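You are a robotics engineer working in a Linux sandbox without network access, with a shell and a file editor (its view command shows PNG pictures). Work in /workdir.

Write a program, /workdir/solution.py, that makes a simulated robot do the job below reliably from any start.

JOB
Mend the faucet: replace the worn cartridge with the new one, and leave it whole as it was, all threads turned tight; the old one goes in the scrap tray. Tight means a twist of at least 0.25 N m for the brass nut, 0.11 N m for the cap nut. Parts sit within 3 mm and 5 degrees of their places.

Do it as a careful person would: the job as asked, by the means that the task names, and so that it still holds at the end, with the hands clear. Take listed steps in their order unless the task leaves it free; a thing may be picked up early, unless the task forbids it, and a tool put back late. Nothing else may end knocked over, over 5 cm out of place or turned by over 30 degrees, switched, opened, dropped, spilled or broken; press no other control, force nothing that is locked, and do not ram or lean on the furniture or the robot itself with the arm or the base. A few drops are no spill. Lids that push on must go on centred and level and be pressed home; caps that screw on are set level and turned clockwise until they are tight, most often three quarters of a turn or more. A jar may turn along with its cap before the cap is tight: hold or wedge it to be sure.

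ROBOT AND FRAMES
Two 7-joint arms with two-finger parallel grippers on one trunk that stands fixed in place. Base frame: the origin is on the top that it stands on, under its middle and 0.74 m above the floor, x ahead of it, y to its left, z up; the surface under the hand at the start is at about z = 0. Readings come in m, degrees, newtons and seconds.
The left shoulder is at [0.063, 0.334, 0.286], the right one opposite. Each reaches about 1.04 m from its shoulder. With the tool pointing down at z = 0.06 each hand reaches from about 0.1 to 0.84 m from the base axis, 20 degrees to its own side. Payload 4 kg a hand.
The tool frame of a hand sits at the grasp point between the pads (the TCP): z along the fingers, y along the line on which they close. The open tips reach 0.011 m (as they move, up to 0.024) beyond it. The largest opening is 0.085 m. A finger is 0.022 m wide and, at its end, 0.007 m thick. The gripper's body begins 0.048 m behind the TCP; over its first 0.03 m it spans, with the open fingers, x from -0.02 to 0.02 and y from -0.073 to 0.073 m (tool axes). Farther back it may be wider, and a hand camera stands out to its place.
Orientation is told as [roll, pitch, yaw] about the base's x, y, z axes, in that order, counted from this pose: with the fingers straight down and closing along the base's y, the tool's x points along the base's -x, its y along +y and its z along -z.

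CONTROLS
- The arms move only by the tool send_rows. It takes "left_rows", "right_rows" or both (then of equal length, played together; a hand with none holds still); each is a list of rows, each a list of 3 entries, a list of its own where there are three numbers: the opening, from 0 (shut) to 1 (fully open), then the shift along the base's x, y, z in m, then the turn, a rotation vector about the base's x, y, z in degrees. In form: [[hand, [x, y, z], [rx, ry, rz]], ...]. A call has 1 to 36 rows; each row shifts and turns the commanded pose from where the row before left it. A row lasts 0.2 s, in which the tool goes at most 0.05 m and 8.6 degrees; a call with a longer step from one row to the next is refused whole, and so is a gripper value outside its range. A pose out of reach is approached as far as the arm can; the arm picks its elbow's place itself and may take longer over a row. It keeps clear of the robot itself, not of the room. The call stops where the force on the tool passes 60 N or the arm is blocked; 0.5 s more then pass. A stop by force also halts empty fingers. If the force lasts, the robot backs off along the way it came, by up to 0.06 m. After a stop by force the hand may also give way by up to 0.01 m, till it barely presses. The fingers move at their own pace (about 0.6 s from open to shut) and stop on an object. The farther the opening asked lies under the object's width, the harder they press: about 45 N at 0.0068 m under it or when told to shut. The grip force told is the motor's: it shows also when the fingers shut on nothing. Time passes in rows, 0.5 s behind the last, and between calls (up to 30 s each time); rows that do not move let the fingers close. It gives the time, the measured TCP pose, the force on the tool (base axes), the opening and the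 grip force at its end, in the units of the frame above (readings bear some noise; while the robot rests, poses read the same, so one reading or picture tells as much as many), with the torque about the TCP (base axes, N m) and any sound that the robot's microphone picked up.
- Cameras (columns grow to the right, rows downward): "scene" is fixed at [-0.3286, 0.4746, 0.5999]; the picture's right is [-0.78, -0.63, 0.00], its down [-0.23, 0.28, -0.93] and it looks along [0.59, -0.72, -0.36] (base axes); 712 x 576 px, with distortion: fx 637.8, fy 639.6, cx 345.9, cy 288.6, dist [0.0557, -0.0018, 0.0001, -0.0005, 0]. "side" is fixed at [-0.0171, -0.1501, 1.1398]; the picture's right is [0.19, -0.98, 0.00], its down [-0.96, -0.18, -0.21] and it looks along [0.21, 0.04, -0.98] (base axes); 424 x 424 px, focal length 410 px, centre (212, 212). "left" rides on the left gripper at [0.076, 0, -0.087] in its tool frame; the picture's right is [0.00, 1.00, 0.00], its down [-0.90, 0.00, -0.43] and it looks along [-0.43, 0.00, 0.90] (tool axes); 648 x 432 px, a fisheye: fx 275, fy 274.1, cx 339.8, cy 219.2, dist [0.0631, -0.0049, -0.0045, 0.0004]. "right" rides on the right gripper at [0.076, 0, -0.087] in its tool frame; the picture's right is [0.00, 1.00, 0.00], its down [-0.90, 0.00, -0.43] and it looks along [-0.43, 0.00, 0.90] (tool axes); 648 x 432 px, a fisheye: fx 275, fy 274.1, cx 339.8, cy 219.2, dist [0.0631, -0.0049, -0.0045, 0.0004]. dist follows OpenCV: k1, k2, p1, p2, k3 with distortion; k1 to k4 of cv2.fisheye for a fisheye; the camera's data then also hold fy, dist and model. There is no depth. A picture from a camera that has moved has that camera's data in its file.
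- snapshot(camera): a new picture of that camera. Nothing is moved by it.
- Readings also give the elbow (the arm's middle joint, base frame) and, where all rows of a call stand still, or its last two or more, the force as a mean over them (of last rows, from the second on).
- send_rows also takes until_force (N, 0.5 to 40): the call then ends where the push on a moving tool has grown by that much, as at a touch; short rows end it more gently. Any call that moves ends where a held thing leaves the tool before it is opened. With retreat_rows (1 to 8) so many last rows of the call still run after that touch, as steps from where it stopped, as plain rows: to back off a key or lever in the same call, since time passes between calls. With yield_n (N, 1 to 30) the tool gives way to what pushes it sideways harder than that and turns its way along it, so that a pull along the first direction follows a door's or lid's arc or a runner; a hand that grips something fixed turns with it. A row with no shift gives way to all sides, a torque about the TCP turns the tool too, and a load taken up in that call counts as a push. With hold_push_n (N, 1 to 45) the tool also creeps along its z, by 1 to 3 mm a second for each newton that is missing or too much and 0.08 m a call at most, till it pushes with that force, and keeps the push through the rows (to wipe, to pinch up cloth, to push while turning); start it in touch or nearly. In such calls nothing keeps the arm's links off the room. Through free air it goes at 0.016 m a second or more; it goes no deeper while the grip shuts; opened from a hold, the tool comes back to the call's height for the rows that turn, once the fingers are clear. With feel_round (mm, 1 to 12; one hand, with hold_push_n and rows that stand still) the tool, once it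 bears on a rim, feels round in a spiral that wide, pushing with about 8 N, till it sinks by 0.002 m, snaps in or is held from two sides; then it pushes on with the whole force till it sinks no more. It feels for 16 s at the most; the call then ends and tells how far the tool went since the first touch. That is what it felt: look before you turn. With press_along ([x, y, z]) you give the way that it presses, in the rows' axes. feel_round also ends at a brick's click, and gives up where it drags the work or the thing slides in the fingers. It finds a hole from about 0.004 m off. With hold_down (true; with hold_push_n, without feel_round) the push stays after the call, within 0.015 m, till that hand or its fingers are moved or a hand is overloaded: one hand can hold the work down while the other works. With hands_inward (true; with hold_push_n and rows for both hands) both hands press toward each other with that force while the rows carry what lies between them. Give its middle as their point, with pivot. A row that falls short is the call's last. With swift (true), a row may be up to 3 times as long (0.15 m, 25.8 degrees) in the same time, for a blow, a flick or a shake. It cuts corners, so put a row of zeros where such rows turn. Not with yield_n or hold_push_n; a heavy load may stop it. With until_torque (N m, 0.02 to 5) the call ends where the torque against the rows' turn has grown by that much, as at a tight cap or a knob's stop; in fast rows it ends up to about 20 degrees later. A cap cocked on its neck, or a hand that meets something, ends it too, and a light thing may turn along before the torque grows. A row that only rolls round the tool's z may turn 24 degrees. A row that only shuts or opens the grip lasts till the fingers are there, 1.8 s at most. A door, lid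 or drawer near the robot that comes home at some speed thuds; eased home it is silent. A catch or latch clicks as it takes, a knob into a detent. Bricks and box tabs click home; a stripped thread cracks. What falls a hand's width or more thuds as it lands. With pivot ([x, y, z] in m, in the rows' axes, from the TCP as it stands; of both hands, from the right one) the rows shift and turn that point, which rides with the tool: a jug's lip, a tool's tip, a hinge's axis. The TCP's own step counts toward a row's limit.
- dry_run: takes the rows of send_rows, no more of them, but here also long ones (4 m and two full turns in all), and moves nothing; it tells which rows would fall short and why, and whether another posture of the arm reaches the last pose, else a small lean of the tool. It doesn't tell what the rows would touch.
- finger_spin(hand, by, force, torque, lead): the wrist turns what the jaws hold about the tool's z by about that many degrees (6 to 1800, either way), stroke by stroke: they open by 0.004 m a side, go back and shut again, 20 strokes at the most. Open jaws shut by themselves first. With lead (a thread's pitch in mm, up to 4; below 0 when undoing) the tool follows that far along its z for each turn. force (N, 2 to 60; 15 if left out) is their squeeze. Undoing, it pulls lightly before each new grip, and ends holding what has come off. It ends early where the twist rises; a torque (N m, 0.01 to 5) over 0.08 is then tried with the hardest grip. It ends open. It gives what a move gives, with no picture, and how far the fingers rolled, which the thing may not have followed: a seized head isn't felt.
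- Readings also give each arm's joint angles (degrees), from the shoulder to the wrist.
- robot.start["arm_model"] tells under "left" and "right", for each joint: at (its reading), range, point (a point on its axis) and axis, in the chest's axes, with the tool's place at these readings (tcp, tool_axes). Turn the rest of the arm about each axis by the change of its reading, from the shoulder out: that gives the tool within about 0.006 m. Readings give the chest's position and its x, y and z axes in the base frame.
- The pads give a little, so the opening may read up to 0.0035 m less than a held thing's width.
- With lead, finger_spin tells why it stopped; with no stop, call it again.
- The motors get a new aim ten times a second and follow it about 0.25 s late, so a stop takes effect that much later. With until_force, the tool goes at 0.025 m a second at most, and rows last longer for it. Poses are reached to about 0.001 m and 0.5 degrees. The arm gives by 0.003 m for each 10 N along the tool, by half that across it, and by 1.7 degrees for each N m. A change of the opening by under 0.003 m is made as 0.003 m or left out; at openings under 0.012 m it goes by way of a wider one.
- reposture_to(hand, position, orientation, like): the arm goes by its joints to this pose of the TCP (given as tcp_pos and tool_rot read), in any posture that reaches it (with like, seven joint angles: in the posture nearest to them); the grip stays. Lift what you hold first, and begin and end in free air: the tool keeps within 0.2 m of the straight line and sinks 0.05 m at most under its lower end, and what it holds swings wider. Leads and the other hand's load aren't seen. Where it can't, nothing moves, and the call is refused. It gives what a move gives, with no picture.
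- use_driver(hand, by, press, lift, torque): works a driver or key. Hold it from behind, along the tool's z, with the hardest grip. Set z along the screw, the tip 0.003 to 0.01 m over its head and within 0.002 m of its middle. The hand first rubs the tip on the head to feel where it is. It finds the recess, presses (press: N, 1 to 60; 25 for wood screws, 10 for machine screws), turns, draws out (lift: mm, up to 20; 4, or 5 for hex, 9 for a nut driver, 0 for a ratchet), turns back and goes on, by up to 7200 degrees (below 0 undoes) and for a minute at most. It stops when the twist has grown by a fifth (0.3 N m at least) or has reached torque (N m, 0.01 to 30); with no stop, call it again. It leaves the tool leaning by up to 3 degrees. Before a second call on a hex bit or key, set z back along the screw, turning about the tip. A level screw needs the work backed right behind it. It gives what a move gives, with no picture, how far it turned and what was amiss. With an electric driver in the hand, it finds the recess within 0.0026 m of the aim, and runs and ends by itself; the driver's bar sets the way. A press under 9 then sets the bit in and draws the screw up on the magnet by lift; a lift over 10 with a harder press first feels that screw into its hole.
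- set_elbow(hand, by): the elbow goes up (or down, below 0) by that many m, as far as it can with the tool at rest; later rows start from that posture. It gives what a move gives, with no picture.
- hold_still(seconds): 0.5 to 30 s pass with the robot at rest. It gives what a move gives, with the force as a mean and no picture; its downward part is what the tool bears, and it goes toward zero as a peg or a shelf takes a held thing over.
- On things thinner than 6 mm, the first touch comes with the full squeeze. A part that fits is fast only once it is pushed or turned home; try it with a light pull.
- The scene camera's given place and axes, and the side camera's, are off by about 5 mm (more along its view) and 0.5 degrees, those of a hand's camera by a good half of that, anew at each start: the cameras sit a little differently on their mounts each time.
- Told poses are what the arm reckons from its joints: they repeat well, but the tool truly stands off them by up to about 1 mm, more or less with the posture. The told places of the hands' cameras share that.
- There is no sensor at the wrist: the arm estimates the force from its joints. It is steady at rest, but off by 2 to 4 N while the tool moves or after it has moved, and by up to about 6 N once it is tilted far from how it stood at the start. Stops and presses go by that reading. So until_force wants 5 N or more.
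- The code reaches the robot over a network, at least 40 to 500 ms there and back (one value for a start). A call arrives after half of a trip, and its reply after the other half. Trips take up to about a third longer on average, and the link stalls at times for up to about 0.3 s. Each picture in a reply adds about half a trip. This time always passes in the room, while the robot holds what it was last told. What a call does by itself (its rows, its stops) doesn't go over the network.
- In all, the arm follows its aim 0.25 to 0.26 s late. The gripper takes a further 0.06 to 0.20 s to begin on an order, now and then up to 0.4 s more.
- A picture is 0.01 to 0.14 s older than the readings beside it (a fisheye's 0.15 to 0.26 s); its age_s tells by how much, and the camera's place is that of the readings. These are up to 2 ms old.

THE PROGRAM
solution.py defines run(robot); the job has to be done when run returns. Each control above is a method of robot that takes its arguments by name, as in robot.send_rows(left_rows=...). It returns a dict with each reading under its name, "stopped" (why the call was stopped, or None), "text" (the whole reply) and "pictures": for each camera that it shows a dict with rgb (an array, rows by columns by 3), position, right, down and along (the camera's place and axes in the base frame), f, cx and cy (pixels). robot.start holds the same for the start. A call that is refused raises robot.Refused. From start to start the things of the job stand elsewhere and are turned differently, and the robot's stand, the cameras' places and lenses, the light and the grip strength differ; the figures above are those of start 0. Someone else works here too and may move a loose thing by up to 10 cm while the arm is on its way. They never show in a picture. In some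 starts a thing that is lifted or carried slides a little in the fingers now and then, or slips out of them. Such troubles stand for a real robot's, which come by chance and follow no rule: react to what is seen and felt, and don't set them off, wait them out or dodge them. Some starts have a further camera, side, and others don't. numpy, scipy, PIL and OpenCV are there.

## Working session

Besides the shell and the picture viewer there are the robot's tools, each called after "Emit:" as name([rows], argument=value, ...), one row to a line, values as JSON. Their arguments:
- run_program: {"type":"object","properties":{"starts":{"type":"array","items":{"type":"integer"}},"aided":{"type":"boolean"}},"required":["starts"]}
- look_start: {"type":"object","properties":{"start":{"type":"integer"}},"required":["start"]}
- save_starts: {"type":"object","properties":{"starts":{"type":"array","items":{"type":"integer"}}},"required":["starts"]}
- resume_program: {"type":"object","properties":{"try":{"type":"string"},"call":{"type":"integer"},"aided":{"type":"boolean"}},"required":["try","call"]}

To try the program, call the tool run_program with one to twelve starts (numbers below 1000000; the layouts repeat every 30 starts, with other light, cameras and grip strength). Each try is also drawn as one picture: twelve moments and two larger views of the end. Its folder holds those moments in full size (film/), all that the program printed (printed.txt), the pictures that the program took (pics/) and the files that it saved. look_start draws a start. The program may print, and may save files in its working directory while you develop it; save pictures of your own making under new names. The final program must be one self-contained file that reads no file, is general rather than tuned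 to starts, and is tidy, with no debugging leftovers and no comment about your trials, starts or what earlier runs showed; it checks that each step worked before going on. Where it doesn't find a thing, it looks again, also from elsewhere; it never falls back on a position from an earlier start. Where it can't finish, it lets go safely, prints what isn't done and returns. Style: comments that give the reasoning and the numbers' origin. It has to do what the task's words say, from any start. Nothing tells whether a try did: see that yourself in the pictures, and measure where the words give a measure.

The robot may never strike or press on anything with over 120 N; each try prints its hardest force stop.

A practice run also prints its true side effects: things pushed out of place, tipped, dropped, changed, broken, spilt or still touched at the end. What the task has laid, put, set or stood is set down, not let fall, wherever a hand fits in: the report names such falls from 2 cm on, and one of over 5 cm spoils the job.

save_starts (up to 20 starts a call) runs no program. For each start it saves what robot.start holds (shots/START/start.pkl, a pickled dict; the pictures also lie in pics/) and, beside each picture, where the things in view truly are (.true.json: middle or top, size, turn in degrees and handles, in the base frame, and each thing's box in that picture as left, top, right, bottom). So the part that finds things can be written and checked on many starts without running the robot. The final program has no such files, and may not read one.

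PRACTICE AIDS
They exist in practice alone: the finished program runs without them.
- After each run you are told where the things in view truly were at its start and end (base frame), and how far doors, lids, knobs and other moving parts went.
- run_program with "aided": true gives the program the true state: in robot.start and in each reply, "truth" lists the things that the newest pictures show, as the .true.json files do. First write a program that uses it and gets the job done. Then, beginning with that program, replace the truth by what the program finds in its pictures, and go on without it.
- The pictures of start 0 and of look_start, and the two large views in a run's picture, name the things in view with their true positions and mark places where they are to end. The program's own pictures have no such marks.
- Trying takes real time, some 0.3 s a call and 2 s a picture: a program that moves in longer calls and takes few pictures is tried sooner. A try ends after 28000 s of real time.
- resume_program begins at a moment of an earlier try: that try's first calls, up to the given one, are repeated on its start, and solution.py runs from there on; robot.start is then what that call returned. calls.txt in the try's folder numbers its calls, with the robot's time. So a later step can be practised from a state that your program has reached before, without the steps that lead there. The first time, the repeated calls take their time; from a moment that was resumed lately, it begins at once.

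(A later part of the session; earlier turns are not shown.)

```bash
cd /workdir; sed -n 1,450p solution.py
```

```text
"""Replaces the faucet's worn cartridge.

The right arm does the work and sees with its own camera. It finds the faucet,
the new cartridge and the tray, and learns on the faucet how that camera sits.
Cap nut, lever, dome and brass nut come off and are laid on free spots of the
bench; the worn cartridge goes in the tray; the new one and the four parts go
on in the reverse order. A loose part is looked for anew before each grip and
measured in the fingers before it is fitted, so one that was moved, slid or
dropped is fetched from where it is, and stood up first if it fell over.

Things are found by laying their known outlines on a picture's edges. Such a
fit scores from 0 to 1: a part seen from near by has 0.6 to 0.9, since some of
its edges are always faint, and chance edges have less than about 0.5.
"""
import copy
import functools
from dataclasses import dataclass
from operator import itemgetter

import cv2
import numpy as np
from scipy import ndimage
from scipy.optimize import least_squares
from scipy.spatial.transform import Rotation

first, second = itemgetter(0), itemgetter(1)

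# ---------------------------------------------------------------------------
# Poses (4 x 4 matrices; metres and degrees)
# ---------------------------------------------------------------------------

UP = np.array([0.0, 0.0, 1.0])
FINGERS_DOWN = np.diag([-1.0, 1.0, -1.0])  # the tool's axes at orientation [0, 0, 0]


def turned(vector):
    return Rotation.from_rotvec(vector, degrees=True).as_matrix()


def frame(position=(0, 0, 0), rotation=np.eye(3)):
    pose = np.eye(4)
    pose[:3, :3], pose[:3, 3] = rotation, position
    return pose


def tool_pose(position, yaw, tilt=0.0):
    """Tilt turns the hand about its closing line; above 0 it raises the camera."""
    return frame(position, turned(yaw * UP) @ turned([0, tilt, 0]) @ FINGERS_DOWN)


def shifted(pose, shift):
    return frame(pose[:3, 3] + shift, pose[:3, :3])


def at_height(pose, z):
    return shifted(pose, (z - pose[2, 3]) * UP)


def spun(pose, angle, centre):
    """The pose turned about the vertical through centre."""
    centre = np.array([centre[0], centre[1], 0.0])
    rotation = turned(angle * UP)
    return frame(centre - rotation @ centre, rotation) @ pose


def placed(pose, points):
    return np.asarray(points) @ pose[:3, :3].T + pose[:3, 3]


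def turn_between(start, end):
    """The rotation vector that takes one pose's axes to the other's."""
    return Rotation.from_matrix(end[:3, :3] @ start[:3, :3].T).as_rotvec(degrees=True)


def level_distance(a, b):
    return np.linalg.norm(a[:2, 3] - b[:2, 3])


def bearing(vector):
    return np.degrees(np.arctan2(vector[1], vector[0]))


def wrapped(angle):
    return (angle + 180.0) % 360.0 - 180.0


def unit(vectors):
    return vectors / np.linalg.norm(vectors, axis=-1, keepdims=True)


def angle_between(a, b):
    return np.degrees(np.arccos(np.clip(unit(a) @ unit(b), -1, 1)))


# ---------------------------------------------------------------------------
# One arm
# ---------------------------------------------------------------------------

WIDEST = 0.085  # the fingers' largest opening
HIGH = 0.4  # a change of posture can dip by 0.05 m; from here it stays over all that is on the bench


class Trouble(Exception):
    """A step did not work."""


class Lost(Trouble):
    """A part is not where it should be."""


class Gone(Trouble):
    """A part can't be found, or there is no room for the hand at it; to try again is of no use."""


def tip_reach(gap):
    """How far the fingertips stand beyond the TCP.

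    They swing on 57 mm links, from 11 mm when open to 24 mm when shut.
    """
    return 0.011 + 0.942 * (np.sqrt(0.05715 ** 2 - (gap / 2 - 0.005) ** 2) - 0.0431)


def pinching(point, room, width, yaw, tilt):
    """The tool's pose with its pads round a point, and the fingers' lowest corners by room below that."""
    rotation = tool_pose(0, yaw, tilt)[:3, :3]
    beyond = (room - 0.011 * abs(np.sin(np.radians(tilt)))) / np.cos(np.radians(tilt))  # a finger is 22 mm wide
    return frame(point - rotation[:, 2] * (tip_reach(width) - beyond), rotation)


class Arm:
    """Moves one arm and keeps track of the pose that it was last told to take."""

    # A row's limits, with a little in hand. Rolls keep to them too: the arm
    # swings its elbow to help with a faster one, which costs accuracy.
    STEP, TURN = 0.045, 8.3

    def __init__(self, robot, side):
        self.robot, self.side = robot, side
        self.reply = robot.start
        model = robot.start["arm_model"][side]
        points = np.array(model["point"]) + robot.start["chest position"]
        self.shoulder = np.array([points[0, 0], points[0, 1], points[1, 2]])
        self.upper_arm = np.linalg.norm(points[3] - points[1])
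        self.forearm = np.linalg.norm(points[5] - points[3])
        self.hand = np.linalg.norm(np.subtract(model["tcp"], model["point"][5]))
        self.limits = np.array(model["range"])
        self.mirror = np.sign(model["axis"][0][2])  # the arms count joints 1 and 7 in opposite senses
        self.aim = self.pose
        self.gap = WIDEST
        self.holding = None  # the width of what the fingers should have between them
        self.sounds = []

    def read(self, name):
        return self.reply[f"{self.side}_{name}"]

    @property
    def pose(self):
        rotation = Rotation.from_euler("xyz", self.read("tool_rot"), degrees=True).as_matrix()
        return frame(self.read("tcp_pos"), rotation @ FINGERS_DOWN)

    @property
    def push(self):
        """The upward force on the tool."""
        return self.read("wrist_force")[2]

    # The arm works with its elbow up. A pose is then best told by its distance
    # and bearing from the shoulder, its height, the wrist's roll and the lean
    # of the tool: paths that are straight in these keep off the arm's own
    # column and never wind the wrist beyond its range.

    def _polar(self, pose):
        offset = pose[:3, 3] - self.shoulder
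        _, _, z, w = Rotation.from_matrix(pose[:3, :3] @ FINGERS_DOWN).as_quat()
        yaw = 2 * np.degrees(np.arctan2(z, w))
        lean = Rotation.from_matrix(turned(-yaw * UP) @ pose[:3, :3] @ FINGERS_DOWN).as_rotvec(degrees=True)
        roll = wrapped(yaw - bearing(offset) + 180)
        return np.array([np.hypot(*offset[:2]), bearing(offset), pose[2, 3], roll, lean[0], lean[1]])

    def _unpolar(self, polar):
        distance, direction, z, roll, lean_x, lean_y = polar
        position = self.shoulder + turned(direction * UP)[:, 0] * distance
        rotation = turned((roll + direction - 180) * UP) @ turned([lean_x, lean_y, 0]) @ FINGERS_DOWN
        return frame([position[0], position[1], z], rotation)

    def roll_of(self, pose):
        """The wrist's roll: 0 with the camera on the far side from the shoulder."""
        return self._polar(pose)[3]

    def rolled(self, position, roll):
        """The fingers-down pose at a position with that roll."""
        return tool_pose(position, roll + bearing(np.subtract(position, self.shoulder)) - 180)

    def path(self, start, goal, step=STEP):
        """The poses, a row apart, that lead from start to goal."""
        a, b = self._polar(start), self._polar(goal)
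        count = 1
        while True:
            poses = [self._unpolar(a + (b - a) * k / count) for k in range(1, count + 1)]
            excess = max(max(np.linalg.norm((q - p)[:3, 3]) / step, np.linalg.norm(turn_between(p, q)) / self.TURN)
                         for p, q in zip([start] + poses, poses))
            if excess <= 1:
                return poses
            count = max(count + 1, int(count * excess))

    def posture(self, pose):
        """The elbow-up joint angles for a pose and the forearm's two ends, or None where the arm can't take it."""
        wrist = pose[:3, 3] - self.hand * pose[:3, 2] - self.shoulder
        span, out = np.linalg.norm(wrist), np.hypot(*wrist[:2])
        a, b = self.upper_arm, self.forearm
        elbow = np.degrees(np.arccos(np.clip((span ** 2 - a * a - b * b) / (2 * a * b), -1, 1)))
        inner = np.degrees(np.arccos(np.clip((span ** 2 + a * a - b * b) / (2 * a * span), -1, 1)))
        shoulder = angle_between(wrist, UP) - inner
        forearm = turned(bearing(wrist) * UP) @ turned([0, shoulder + elbow, 0])
        hand = forearm.T @ pose[:3, :3]
        bend = angle_between(hand[:, 2], UP)
        twist, roll = bearing(hand[:, 2]), wrapped(bearing(hand[2] * [-1, 1, 0]) - 180)
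        joints = np.array([self.mirror * bearing(wrist), shoulder, 0, elbow,
                           -self.mirror * twist, bend, -self.mirror * roll])
        spare = np.minimum(joints - self.limits[:, 0], self.limits[:, 1] - joints)
        # Near the first joint's axis and with elbow or wrist straight, small moves take large swings.
        # Joints 1, 5 and 7 get wide margins, since they make up for it when the arm moves its elbow aside.
        if out < 0.13 or elbow < 25 or bend < 10 or (spare < [30, 5, 0, 0.3, 60, 5, 20]).any():
            return None
        return joints, self.shoulder + [wrist - b * forearm[:, 2], wrist]

    def _note(self, reply):
        self.reply = reply
        self.sounds += [line for line in reply["text"].splitlines() if line.startswith("heard")]
        stopped = reply["stopped"]
        if stopped and "on the row's line" in stopped:
            self.aim = at_height(self.aim, self.pose[2, 3])
        elif stopped:
            self.aim = self.pose
        # The pads give by 3.5 mm at most, so fingers that shut farther have lost their load.
        if self.holding and (self.read("opening") < self.holding - 0.004 or "left the tool" in (stopped or "")):
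            self.holding = None
            raise Lost("it slipped out of the fingers")
        return stopped

    def _play(self, poses, **options):
        """Sends a row for each pose; returns why it stopped early, or None."""
        for batch in (poses[k:k + 36] for k in range(0, len(poses), 36)):
            rows = [[self.gap / WIDEST, (q - p)[:3, 3].tolist(), turn_between(p, q).tolist()]
                    for p, q in zip([self.aim] + batch, batch)]
            reply = self.robot.send_rows(**{f"{self.side}_rows": rows}, **options)
            self.aim = batch[-1]
            if "short by" in reply["text"] and not reply["stopped"]:
                reply = dict(reply, stopped="the pose is out of reach")
            stopped = self._note(reply)
            if stopped:
                return stopped
        return None

    def _go(self, goal, step, **options):
        for _ in range(3):
            # A still row lets the arm settle. A part that was let go a moment ago can be reported as lost.
            stopped = self._play(self.path(self.aim, goal, step) + [goal], **options)
            if "left the tool" not in (stopped or ""):
                break
        return stopped

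    def move(self, goal, step=STEP):
        """Goes through free air."""
        start = self.aim
        stopped = self._go(goal, step)
        if stopped:
            if "out of reach" in stopped:
                self._go(start, step)  # from the edge of its reach, only the way back is sure to be open
            raise Trouble(f"the {self.side} arm was stopped: {stopped}")
        # Rows are relative, so the aim could drift from the robot's. Misses
        # of 0.5 mm are mere friction and count little; larger ones count in full.
        miss, turn = (self.pose - self.aim)[:3, 3], turn_between(self.aim, self.pose)
        self.aim = frame(self.aim[:3, 3] + miss ** 3 / (miss ** 2 + 0.0012 ** 2),
                         turned(turn ** 3 / (turn ** 2 + 0.7 ** 2)) @ self.aim[:3, :3])

    def rise(self, z, step=STEP):
        if self.aim[2, 3] < z - 0.005:
            self.move(at_height(self.aim, z), step)

    def nudge(self, rise):
        """One small step up or down, in touch with something."""
        self._play([shifted(self.aim, rise * UP)])

    def lower(self, goal, within=np.inf, force=7.0, step=0.003):
        """Sinks slowly toward the goal till it touches something; tells whether it came within that height of it.

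        The force is an estimate, off by up to 4 N either way while the arm
        moves. So a touch that comes too early counts only if it comes twice.
        """
        for _ in range(2):
            self._go(goal, step, until_force=force)
            if self.pose[2, 3] < goal[2, 3] + within:
                return True
        return False

    def feel(self, force=10.0):
        """Bears on a rim, feels round for the hole and goes down in it."""
        self._play([self.aim] * 2, hold_push_n=force, feel_round=4, press_along=(-UP).tolist())
        self.aim = self.pose

    def twist(self, angle, centre, rise=0.0):
        """Turns the hand about the vertical through centre, rising as it goes."""
        count = int(np.ceil(abs(angle) / self.TURN))
        stopped = self._play([shifted(spun(self.aim, angle * k / count, centre), rise * k / count * UP)
                              for k in range(1, count + 1)])
        if stopped:
            raise Trouble(f"the turn was stopped: {stopped}")

    def set_gap(self, gap):
        self.gap, self.holding = float(np.clip(gap, 0, WIDEST)), None
        self._play([self.aim])

    def grip(self, width, squeeze=0.014):
        """Shuts on something of that width, which has to be there.

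        The squeeze is the 6.8 mm to full force and the pads' give of 3.5 mm, with some to spare.
        """
        self.set_gap(width - squeeze)
        if abs(self.read("opening") - width) > 0.0035 or self.read("grasp_force") < 10:
            raise Lost(f"the fingers shut to {self.read('opening') * 1000:.0f} mm, not on it")
        self.holding = self.read("opening")

    def unfold(self, position):
        """Goes to a position high over the bench in the elbow-up posture, whatever the posture was."""
        if self.aim[2, 3] < HIGH:
            self._go(at_height(self.aim, HIGH), self.STEP)
        goal = self.rolled(position, 0)
        orientation = Rotation.from_matrix(goal[:3, :3] @ FINGERS_DOWN).as_euler("xyz", degrees=True)
        try:
            reply = self.robot.reposture_to(hand=self.side, position=goal[:3, 3].tolist(),
                                            orientation=orientation.tolist(), like=self.posture(goal)[0].tolist())
        except self.robot.Refused:
            return self.move(goal)
        self.aim = goal
        self._note(reply)

    def keep_elbow_up(self):
        """Brings back an elbow that has wandered sideways; the third joint's angle shows that."""
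        if abs(self.read("joint angles")[2]) > 35:
            self._note(self.robot.set_elbow(hand=self.side, by=0.3))


# ---------------------------------------------------------------------------
# Pictures from a hand's camera
# ---------------------------------------------------------------------------

FINE, COARSE = 1.0, 2.0  # blurs in pixels, for searches in steps of about one pixel and of three


def grid(half, cell):
    """Points on a level rectangle round the origin, rows along y."""
    x, y = np.meshgrid(*[np.arange(-round(h / cell), round(h / cell) + 1) * cell for h in half])
    return np.stack([x, y, np.zeros_like(x)], -1)


def circle(radius, count):
    angles = np.linspace(0, 2 * np.pi, count, endpoint=False)
    return radius * np.c_[np.cos(angles), np.sin(angles), np.zeros(count)]


def moved(pose, change):
    """The pose shifted along and turned about its own axes."""
    return pose @ frame(change[:3], turned(change[3:]))


def sampled(image, pixels):
    """The image between its pixels; 0 outside."""
    return ndimage.map_coordinates(image, [pixels[..., 1], pixels[..., 0]], order=1)


def told_place(picture):
    axes = Rotation.from_matrix(np.c_[picture["right"], picture["down"], picture["along"]])
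    return frame(picture["position"], axes.as_matrix())


class View:
    """One picture, with the tool's pose and the gap between the fingers as they were."""

    def __init__(self, picture, tool, gap, mount):
        self.lens, self.tool, self.gap = picture, tool, gap
        self.mount = mount  # the camera's pose in the tool's frame; all its views share it
        self.rgb = picture["rgb"].astype(np.float32)
        # On a root scale an edge between two blacks counts as much as one between two greys.
        self.tones = np.sqrt(cv2.GaussianBlur(self.rgb, (0, 0), 0.6) + 8)

    @property
    def camera(self):
        return self.tool @ self.mount

    def remounted(self, change):
        view = copy.copy(self)
        view.mount = moved(self.mount, change)
        return view

    def project(self, points):
        camera, lens = self.camera, self.lens
        x, y, z = np.moveaxis((points - camera[:3, 3]) @ camera[:3, :3], -1, 0)
        out = np.hypot(x, y) + 1e-12
        angle = np.minimum(np.arctan2(out, z), 1.5)
        scale = angle * np.polyval([*lens["dist"][::-1], 1], angle ** 2) / out
        return np.stack([lens["cx"] + lens["f"] * scale * x, lens["cy"] + lens["fy"] * scale * y], -1)

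    def pixel_at(self, point):
        """How wide a pixel is at a point."""
        return np.linalg.norm(self.camera[:3, 3] - point) / self.lens["f"]

    def shows(self, points):
        """Whether points lie in the picture and aren't behind the gripper."""
        pixels = self.project(points)
        shown = ((pixels > 4) & (pixels < np.subtract(self.rgb.shape[1::-1], 5))).all(-1)
        from_centre = np.hypot(pixels[..., 0] - self.lens["cx"], pixels[..., 1] - self.lens["cy"])
        shown &= from_centre < 1.16 * self.lens["f"]  # the fisheye's circle
        to_tool = np.linalg.inv(self.tool)
        eye = placed(to_tool, self.camera[:3, 3])
        rays = placed(to_tool, points) - eye
        rays[..., 1] = np.abs(rays[..., 1]) + 1e-9  # the gripper's halves mirror each other
        eye[1] = 0.0
        pad, tip = self.gap / 2, tip_reach(self.gap)
        for box in (([-0.012, pad - 0.0005, -0.05], [0.012, pad + 0.017, tip + 0.001]),  # finger
                    ([-0.021, pad - 0.002, -0.09], [0.021, pad + 0.042, tip - 0.042]),  # its links
                    ([-0.04, 0.0, -0.12], [0.035, 0.07, -0.063])):  # body
            low, high = ((np.array(corner) - eye) / rays for corner in box)
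            shown &= np.minimum(low, high).max(-1) > np.minimum(np.maximum(low, high).min(-1), 1)
        return shown

    def is_behind(self, balls, points):
        """Whether points lie in line with any of the balls."""
        eye = self.camera[:3, 3]
        spans = np.arctan2(balls[:, 3], np.linalg.norm(balls[:, :3] - eye, axis=1))
        return (unit(points - eye) @ unit(balls[:, :3] - eye).T > np.cos(spans)).any(-1)

    def colours(self, pixels, image=None):
        image = self.rgb if image is None else image
        return np.stack([sampled(image[..., k], pixels) for k in range(3)], -1)

    def edge_ways(self):
        """For each blur and pixel: the direction across the edge there, as a doubled angle, short where it is faint."""
        down, right = np.gradient(self.tones, axis=(0, 1))
        slope = right + 1j * down
        way, power = (slope ** 2).sum(-1), (np.abs(slope) ** 2).sum(-1)
        return {blur: ndimage.gaussian_filter(way, blur) / (ndimage.gaussian_filter(power, blur) + 0.2 ** 2)
                for blur in (FINE, COARSE)}

    def roughness(self):
        """Per pixel: by what share the brightness changes to the next."""
        return np.hypot(*np.gradient(cv2.GaussianBlur(np.log(self.rgb.mean(-1) + 10), (0, 0), 1.2)))
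```

```bash
cd /workdir; sed -n 450,860p solution.py
```

```text
    def tints(self):
        """Per pixel: the logarithm of its colour against the bench's, which takes out light and colour cast."""
        below = (grid((0.25, 0.25), 0.01) + self.tool[:3, 3] * [1, 1, 0]).reshape(-1, 3)
        pixels = self.project(below[self.shows(below)])
        plain = sampled(self.roughness, pixels) < 0.02
        bench = np.median(self.colours(pixels[plain]) if plain.any() else self.rgb.reshape(-1, 3), 0)
        return np.log((cv2.GaussianBlur(self.rgb, (0, 0), 1.2) + 10) / (bench + 10))

    def bare(self):
        """Per pixel: 1 on wide, plain stretches of the bench's colour, in light or shade.

        The limits on colour and roughness lie just over the cameras' grain; 2500 pixels are more than any part covers.
        """
        brightness = self.tints.mean(-1)
        plain = (np.ptp(self.tints, axis=-1) < 0.09) & (np.abs(brightness + 0.1) < 0.45) & (self.roughness < 0.022)
        disc = cv2.getStructuringElement(cv2.MORPH_ELLIPSE, (7, 7))
        stretches, _ = ndimage.label(cv2.erode(plain.astype(np.uint8), disc))
        wide = (np.bincount(stretches.ravel()) > 2500)[stretches] & (stretches > 0)
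        return cv2.dilate(wide.astype(np.float32), disc)

    def is_bare(self, points):
        return sampled(self.bare, self.project(points)) > 0.5

    def has_changed(self, before, points):
        """Whether the points look other than in an earlier view from the same pose."""
        leeway = np.ones((5, 5), np.uint8)  # poses repeat to half a degree, which is two pixels

        def excess(a, b):
            return np.maximum(a - cv2.dilate(b, leeway), cv2.erode(b, leeway) - a).max(-1)

        change = np.maximum(excess(self.tints, before.tints), excess(before.tints, self.tints))
        return sampled(change, self.project(points)) > 0.12  # over the grain and the arm's soft shadow

    def tinted(self, tint, points):
        """Whether the picture has that tint at the points."""
        return tint(*np.moveaxis(self.colours(self.project(points), self.tints), -1, 0)) & self.shows(points)

    def edge_fit(self, points, ways, blur):
        """For each point: 1 if a clear edge runs through it along its way, -1 if one runs across."""
        here = self.project(points)
        along = (self.project(points + 1e-4 * ways) - here) @ [1, 1j]
        pixels = np.clip(np.round(here), 0, np.subtract(self.rgb.shape[1::-1], 1)).astype(int)
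        return -(self.edge_ways[blur][pixels[..., 1], pixels[..., 0]] * along.conj() / along).real

    def edge_offsets(self, pixels, normals, reach):
        """For each pixel: how far along its normal the likeliest edge lies, and how clear it is (0 to 1)."""
        steps = np.arange(-reach - 1, reach + 1.01, 0.5)
        across = pixels[:, None] + steps[:, None] * normals[:, None]
        along = normals[:, None, ::-1] * [1, -1]
        profile = np.mean([self.colours(across + k * along, self.tones) for k in (-1, 0, 1)], 0)
        slope = np.linalg.norm(profile[:, 2:] - profile[:, :-2], axis=-1)
        before, here, after, steps = slope[:, :-2], slope[:, 1:-1], slope[:, 2:], steps[2:-2]
        clear = here ** 2 / (here ** 2 + 0.3 ** 2) * ((here >= before) & (here > after))  # grain stays under 0.2
        best = np.argmax(clear * here ** 0.3 * np.exp(-(steps / reach) ** 2), 1)
        before, here, after, clear = (a[np.arange(len(best)), best] for a in (before, here, after, clear))
        return steps[best] + 0.25 * (after - before) / np.maximum(2 * here - before - after, 1e-6), clear


class Eye:
    """A hand's camera."""

    def __init__(self, arm):
        self.arm = arm
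        self.mount = np.linalg.inv(arm.pose) @ told_place(arm.robot.start["pictures"][arm.side])
        self.offsets = [self.mount[:3, 3].copy()]
        self.view = None  # the newest

    def look(self):
        picture = self.arm.robot.snapshot(camera=self.arm.side)["pictures"][self.arm.side]
        # The camera's told place is a second reading of the tool's, so their mean is steadier than either.
        tool = self.arm.pose
        self.offsets.append(placed(np.linalg.inv(tool), picture["position"]))
        tool = tool @ frame((self.offsets[-1] - np.mean(self.offsets, 0)) / 2)
        self.view = View(picture, tool, self.arm.read("opening"), self.mount)
        return self.view


SPOKES = circle(1, 48)  # where a ring is sampled
RAY_STEPS = np.geomspace(0.001, 0.2, 60)  # where a line of sight is tested for what hides its point


class Shape:
    """The edges that a thing shows, in its own frame.

    drums: (radius, bottom, top, bore) of the upright tubes that it is made of,
    rings: (radius, height) of the circles that show on it, or (radius, height, x, y),
    flanks: for how many of the drums, from the first, the outline counts too,
    bar: two opposite corners of a bar that stands out along x.
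    """

    def __init__(self, drums, rings, flanks=1, bar=None):
        self.drums, self.rings, self.flanks, self.bar = drums, rings, flanks, bar

    def lines(self, eye):
        """The ends of the straight edges, as seen from the eye."""
        lines = []
        for radius, bottom, top, _ in self.drums[:self.flanks]:
            graze = np.degrees(np.arccos(min(radius / np.hypot(*eye[:2]), 1)))
            for side in (-1, 1):
                foot = turned((bearing(eye) + side * graze) * UP)[:, 0] * radius
                lines.append((foot + bottom * UP, foot + top * UP))
        if self.bar:
            (root, end), sides, levels = np.transpose(self.bar)
            lines += [([root, y, z], [end, y, z]) for y in sides for z in levels]
            lines += [([end, sides[0], z], [end, sides[1], z]) for z in levels]
        return np.array(lines, float)

    def edges(self, view, pose, most=1000):
        """Points on the edges that are turned to the view, and the edges' directions there."""
        eye = placed(np.linalg.inv(pose), view.camera[:3, 3])
        points, ways = [], []
        for radius, z, x, y in ((*ring, 0, 0)[:4] for ring in self.rings):
            points.append(radius * SPOKES + [x, y, z])
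            ways.append(SPOKES[:, [1, 0, 2]] * [-1, 1, 0])
        for start, end in self.lines(eye):
            seen_length = np.linalg.norm(end - start) * np.sin(np.radians(angle_between(end - start, eye)))
            points.append(np.linspace(start, end, int(2.5 + seen_length / 0.0025))[1:-1])
            ways.append(np.tile(unit(end - start), (len(points[-1]), 1)))
        points, ways = (a[::1 + len(a) // most] for a in (np.vstack(points), np.vstack(ways)))
        rays = points[:, None] + RAY_STEPS[:, None] * unit(eye - points)[:, None]
        out, height = np.hypot(rays[..., 0], rays[..., 1]), rays[..., 2]
        inside = ((rays > self.bar[0]) & (rays < self.bar[1])).all(-1) if self.bar else False
        for radius, bottom, top, bore in self.drums:
            inside = inside | (out < radius - 0.0001) & (out >= bore) & (height > bottom) & (height < top)
        return points[~inside.any(1)], ways[~inside.any(1)]


def matches(view, shape, pose, shifts, blur=FINE):
    """How well the shape's edges fit the picture (1 at best) for each of the shifts of its pose."""
    points, ways = shape.edges(view, pose, most=int(160 / blur))
    fits = view.edge_fit(placed(pose, points) + shifts[:, None], ways @ pose[:3, :3].T, blur)
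    return fits.mean(1)


def sought(view, shape, pose, within):
    """The pose shifted, level, to where the shape's edges fit best, and how well they fit there."""
    shifts = grid((within, within), view.pixel_at(pose[:3, 3])).reshape(-1, 3)
    fits = matches(view, shape, pose, shifts)
    return shifted(pose, shifts[fits.argmax()]), fits.max()


def align(scene, spread, reaches):
    """Fits numbers so that the edges of known shapes lie on those in the pictures.

    scene(numbers) lists (view, shape, pose); the numbers are expected within
    spread of 0. Edges are sought within each of the reaches (pixels) in turn.
    Returns the numbers and, for each entry of the scene, the share of its edges that was found.
    """
    spread = np.array(spread, float)
    scaled = np.zeros(len(spread))
    for reach in reaches:
        entries = scene(scaled * spread)
        edges = [shape.edges(view, pose) for view, shape, pose in entries]

        def pixels(numbers, slide=0.0):
            return np.vstack([view.project(placed(pose, points + slide * ways))
                              for (view, _, pose), (points, ways) in zip(scene(numbers * spread), edges)])

        here = pixels(scaled)
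        normals = unit((pixels(scaled, 1e-4) - here)[:, ::-1] * [1, -1])
        cuts = np.cumsum([len(points) for points, _ in edges])[:-1]
        offsets, clear = np.hstack([view.edge_offsets(p, n, reach) for (view, _, _), p, n
                                    in zip(entries, np.split(here, cuts), np.split(normals, cuts))])
        shown = np.hstack([view.shows(placed(pose, points)) for (view, _, pose), (points, _) in zip(entries, edges)])
        clear *= shown
        slopes = np.stack([((pixels(scaled + 1e-3 * one) - here) * normals).sum(1) / 1e-3
                           for one in np.eye(len(spread))], 1)
        step = np.zeros(len(spread))
        for leeway in reach * np.array([1, 0.6, 0.4, 0.3, 0.25, 0.25]):
            weights = clear / (1 + ((offsets - slopes @ step) / leeway) ** 2) ** 2
            weighed = slopes.T * weights
            step = np.linalg.solve(weighed @ slopes + np.eye(len(spread)), weighed @ offsets - scaled)
        scaled = scaled + step
    found = clear * (np.abs(offsets - slopes @ step) < 0.8)
    # Hidden edges don't count against a shape, unless they are most of it.
    shares = [f.sum() / max(s.sum(), len(s) / 2) for f, s in zip(np.split(found, cuts), np.split(shown, cuts))]
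    return scaled * spread, shares


# ---------------------------------------------------------------------------
# The faucet and its parts
#
# Sizes were measured with the fingers and the hand's camera. A part's frame
# has its origin in the middle of its foot and z up its axis; the faucet's lies
# on the bench under that axis, with x along spout and handle.
# ---------------------------------------------------------------------------

# Tints are tests on the logarithm of a colour against the bench's: 0.35 is a factor of 1.4.

def black(red, green, blue):
    return np.maximum(red, np.maximum(green, blue)) < -0.35


def yellow(red, green, blue):
    return (green - blue > 0.3) & (red - green < 0.45) & (red > -0.3)


def bright_blue(red, green, blue):
    return (blue - red > 0.55) & (blue > -0.55)


def bright_red(red, green, blue):
    return (red - green > 0.65) & (green - blue < 0.3)


def drab(red, green, blue):
    return ~(bright_blue(red, green, blue) | bright_red(red, green, blue))


def colourless(red, green, blue):
    return drab(red, green, blue) & ~yellow(red, green, blue)


@dataclass(eq=False)
class Part:
    name: str
    width: float  # where the fingers take it
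    height: float
    pinch: float  # the height of the grip's middle above its foot
    low: float  # the fingertips stay this far above its foot
    seat: float  # the height of its foot in the whole faucet
    rest: float  # how far above its seat it rests before it is turned or pressed home
    snag: float  # the highest that its foot is when it can catch on something on the way down
    shape: Shape
    balls: list  # (x, y, z, radius) of balls that stand for its bulk
    tint: object  # its colour
    lies: list  # the turns from upright with which it can come to rest
    lean: int  # let go leaning back so far, some 10 degrees short of toppling, it rights itself
    pitch: float = 0.0  # of its thread
    tight: float = 0.0  # the twist that its thread needs
    press_gap: float = 0.0  # the gap at which the fingertips press it home

    def grasp(self, yaw, tilt=0.0):
        """The tool's pose in the part's frame."""
        return pinching(self.pinch * UP, self.pinch - self.low, self.width, yaw, tilt)

    def is_round(self, pose):
        """Whether a turn about the vertical leaves it looking the same."""
        return self.shape.bar is None and abs(pose[2, 2]) > 0.99

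    def lies_like(self, pose):
        """Its lies with the same side up as at that pose."""
        return [lie for lie in self.lies if abs(lie[2, 2] - pose[2, 2]) < 0.5]

    @property
    def distinct_lies(self):
        """The lies in which it can be told from other things; the dome on its side is just a faint, straight line."""
        return [lie for lie in self.lies if not (self is DOME and lie is ON_SIDE)]

    def grip_across(self, pose):
        """The level line along which the fingers shut on it when it has fallen, and its width there."""
        if abs(pose[2, 1]) > 0.5:  # a lever on its side: only the hub's faces are free
            return pose[:3, 2], self.height
        return pose[:3, 1], 2 * self.radius

    def resting(self, rotation):
        """Its pose with that turn, on a level top and with its waist over the origin."""
        rise, slope = rotation[2, 2], np.hypot(*rotation[2, :2])
        lowest = min(z * rise - radius * slope for radius, z in self.shape.rings)
        return at_height(frame(-rotation @ self.waist, rotation), -lowest)

    @property
    def radius(self):
        return self.shape.drums[0][0]

    @property
    def waist(self):
        """The middle of its widest drum."""
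        return np.mean(self.shape.drums[0][1:3]) * UP


ANY_LIE = UPRIGHT, ON_SIDE, UPSIDE_DOWN = [turned([0, angle, 0]) for angle in (0, -90, -180)]
# A lever is nearly in balance on its hub; it also lies tipped forward, on the end of its handle.
LEVER_LIES = [UPRIGHT, turned([0, 11, 0]), UPSIDE_DOWN] + [turned([0, 7, 0]) @ turned([x, 0, 0]) for x in (-90, 90)]

CARTRIDGE = [(0.0172, 0, 0.044, 0), (0.0126, 0.044, 0.062, 0), (0.0049, 0.062, 0.088, 0), (0.0034, 0.088, 0.099, 0)]
CARTRIDGE_RINGS = [(0.0172, 0), (0.017, 0.0442), (0.0127, 0.0442), (0.0126, 0.062)]
CARTRIDGE_BALLS = [(0, 0, 0.012, 0.018), (0, 0, 0.035, 0.018), (0, 0, 0.055, 0.013), (0, 0, 0.075, 0.007),
                   (0, 0, 0.093, 0.007)]

CAP = Part("cap nut", 0.027, 0.015, pinch=0.008, low=0.002, seat=0.189, rest=0.0045, snag=0.2,
           shape=Shape([(0.0127, 0, 0.0118, 0), (0.0105, 0, 0.0147, 0)],
                       [(0.0106, 0.0148), (0.0127, 0.0119), (0.0132, 0), (0.0034, 0)]),
           balls=[(0, 0, 0.005, 0.014)], tint=black, lies=ANY_LIE, lean=40, pitch=0.001, tight=0.11)
LEVER = Part("lever", 0.040, 0.026, pinch=0.013, low=0.003, seat=0.163, rest=0.0015, snag=0.2,
             shape=Shape([(0.0195, 0, 0.026, 0)], [(0.0196, 0.0261), (0.0056, 0.026), (0.02, 0), (0.0083, 0)],
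                         bar=([0.021, -0.0076, 0.0155], [0.095, 0.0076, 0.0225])),
             balls=[(0, 0, 0.01, 0.021)] + [(x, 0, 0.017, 0.01) for x in (0.033, 0.051, 0.069, 0.087)],
             tint=colourless, lies=LEVER_LIES, lean=60, press_gap=0.018)
DOME = Part("dome", 0.055, 0.032, pinch=0.012, low=0.004, seat=0.129, rest=0.0013, snag=0.162,
            shape=Shape([(0.027, 0, 0.018, 0.023), (0.0245, 0.018, 0.026, 0.02), (0.02, 0.026, 0.031, 0.015)],
                        [(0.0274, 0), (0.0245, 0), (0.0133, 0.0322)], flanks=0),
            balls=[(0, 0, 0.008, 0.028)], tint=colourless, lies=ANY_LIE, lean=45, press_gap=0.028)
NUT = Part("brass nut", 0.047, 0.018, pinch=0.009, low=0.002, seat=0.130, rest=0.0043, snag=0.162,
           shape=Shape([(0.0235, 0, 0.0178, 0.0211), (0.0235, 0.015, 0.0178, 0.0132)],
                       [(0.0236, 0.0178), (0.0131, 0.018), (0.0237, 0), (0.021, 0), (0.0131, 0.0149)]),
           balls=[(0, 0, 0.003, 0.024)], tint=yellow, lies=ANY_LIE, lean=50, pitch=0.0015, tight=0.25)
WORN = Part("worn cartridge", 0.025, 0.1, pinch=0.056, low=0.048, seat=0.098, rest=0.0, snag=0.142,
            shape=Shape(CARTRIDGE, CARTRIDGE_RINGS, flanks=4),
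            balls=CARTRIDGE_BALLS, tint=drab, lies=[UPRIGHT, ON_SIDE], lean=10)
NEW = Part("new cartridge", 0.025, 0.1, pinch=0.056, low=0.048, seat=0.098, rest=0.0, snag=0.142,
           shape=Shape(CARTRIDGE, CARTRIDGE_RINGS + [(0.0171, 0.0068)], flanks=4),
           balls=CARTRIDGE_BALLS, tint=bright_blue, lies=[UPRIGHT, ON_SIDE], lean=10)

THREAD = 1080  # both nuts have three turns from first bite to seat

# The faucet stands on a slab of 0.22 by 0.14 m with a dark screw in each corner.
SLAB_TOP = 0.03
SCREWS = np.array([[x, y, SLAB_TOP] for x in (-0.055, 0.135) for y in (-0.055, 0.055)])
SLAB = Shape([(0.028, SLAB_TOP, 0.16, 0), (0.021, 0.16, 0.204, 0)], [(0.004, z, x, y) for x, y, z in SCREWS], flanks=0)
# The cap's foot merges with its own image in the chrome, and the cap hides the lever's hole.
SEATED_CAP = Shape(CAP.shape.drums, CAP.shape.rings[:2], flanks=0)
CAPPED_LEVER = Shape([(0.0135, 0.026, 0.041, 0), *LEVER.shape.drums], [(0.0195, 0.026)], 0, LEVER.shape.bar)

TRAY_HALF, TRAY_RIM, TRAY_FLOOR = (0.065, 0.055), 0.032, 0.004  # half its length and width, and two heights


# ---------------------------------------------------------------------------
# Finding things
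# ---------------------------------------------------------------------------

def bench_points(cell, z=0.0):
    """All that the arm can reach of the bench, and a little more."""
    return grid((0.45, 0.72), cell) + [0.35, -0.16, z]


def peak(scores, points):
    """The highest score and its point."""
    return scores.max(), points.reshape(-1, 3)[scores.argmax()]


def find_faucet(views):
    """The faucet's likeliest frame, to about 5 mm, and a score.

    It is where four dark dots lie like the slab's screws, with bare bench all
    round them and something black at the height of the cap. The score is about
    the share by which the dots are darker than the slab: 0.1 to 0.3.
    """
    cell = 0.002
    points = grid((0.3, 0.5), cell) + [0.32, -0.05, 0]

    def at(image, offset):
        return cv2.warpAffine(image, np.float32([[1, 0, -offset[0] / cell], [0, 1, -offset[1] / cell]]),
                              image.shape[::-1])

    dots, cap, bare = (np.zeros(points.shape[:2], np.float32) for _ in range(3))
    for view in views:
        level = points + SLAB_TOP * UP
        grey = cv2.GaussianBlur(sampled(view.rgb.mean(-1), view.project(level)) + 5, (0, 0), 0.8)
        around = np.sort([at(grey, offset) for offset in circle(0.009, 12)], 0)[1]
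        darker = np.clip(1 - grey / (around + 1), 0, 0.4) * view.shows(level)
        dots += ndimage.gaussian_filter(ndimage.maximum_filter(darker, 4), 1) / len(views)
        dark = ndimage.minimum_filter(view.tinted(black, points + 0.2 * UP), 5)
        cap += ndimage.maximum_filter(dark, 7) / len(views)
        bare = np.maximum(bare, sampled(view.bare, view.project(points)) * view.shows(points))
    margin = [[0.04 + 0.15 * x, 0.11 * y, 0] for x in (-1, 0, 1) for y in (-1, 0, 1) if x or y]
    found = []
    for yaw in range(0, 360, 2):
        turn = turned(yaw * UP)
        screws = np.mean([np.sqrt(at(dots, turn @ screw)) for screw in SCREWS], 0) ** 2
        free = np.mean([at(bare, turn @ spot) for spot in margin], 0)
        found.append((*peak(screws * np.sqrt(cap) * free * (1 - bare), points), turn))
    score, position, turn = max(found, key=first)
    return frame(position, turn), score


def calibrate(views, faucet):
    """Sets the views' camera mount right and returns the faucet's exact frame, or None.

    The views go round the faucet. A wrong mount makes screws and cap wander
    with the hand; with the right one they stand still.
    """
    mount, marks = views[0].mount, []
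    for view in views:
        slab, _ = max((sought(view, SLAB, moved(faucet, [0, 0, 0, 0, 0, yaw]), 0.016) for yaw in range(-4, 5)),
                      key=second)
        cap, _ = sought(view, SEATED_CAP, shifted(faucet, CAP.seat * UP), 0.016)
        marks.append(view.project(np.vstack([placed(slab, SCREWS), placed(cap, CAP.height * UP)])))
    # The mount is off by some 3 mm, more along its view, and half a degree; the rough frame by 10 mm and 3 degrees.
    spread = np.array([0.003, 0.003, 0.005, 0.5, 0.5, 0.5, 0.01, 0.01, 3])

    def slab_frame(numbers):
        return moved(faucet, [numbers[6], numbers[7], 0, 0, 0, numbers[8]])

    def misses(numbers):
        points = placed(slab_frame(numbers), np.vstack([SCREWS, (CAP.seat + CAP.height) * UP]))
        pixels = [view.remounted(numbers[:6]).project(points) for view in views]
        return np.r_[np.subtract(pixels, marks).ravel(), numbers / spread]

    numbers = least_squares(misses, np.zeros(9), x_scale=spread, loss="cauchy", f_scale=1.5).x
    mount[:], faucet = moved(mount, numbers[:6]), slab_frame(numbers)

    # The arm's idea of upright is a little off, so the top gets a place of its own: that is where the work is.
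    def top_frame(numbers):
        return slab_frame(numbers) @ frame([numbers[9], numbers[10], 0])

    def scene(numbers):
        top = top_frame(numbers)
        return [(view.remounted(numbers[:6]), shape, pose) for view in views for shape, pose in (
            (SLAB, slab_frame(numbers)), (SEATED_CAP, shifted(top, CAP.seat * UP)),
            (CAPPED_LEVER, shifted(top, LEVER.seat * UP)))]

    numbers, shares = align(scene, [*spread, 0.001, 0.001], (3, 2, 1.5, 1.5))
    mount[:] = moved(mount, numbers[:6])
    return top_frame(numbers) if np.reshape(shares, (-1, 3)).mean(0).min() > 0.3 else None


def find_tray(views):
    """The frame of the red rectangle of the tray's size, or None. Part of it may be hidden, so 30 % of it will do."""
```

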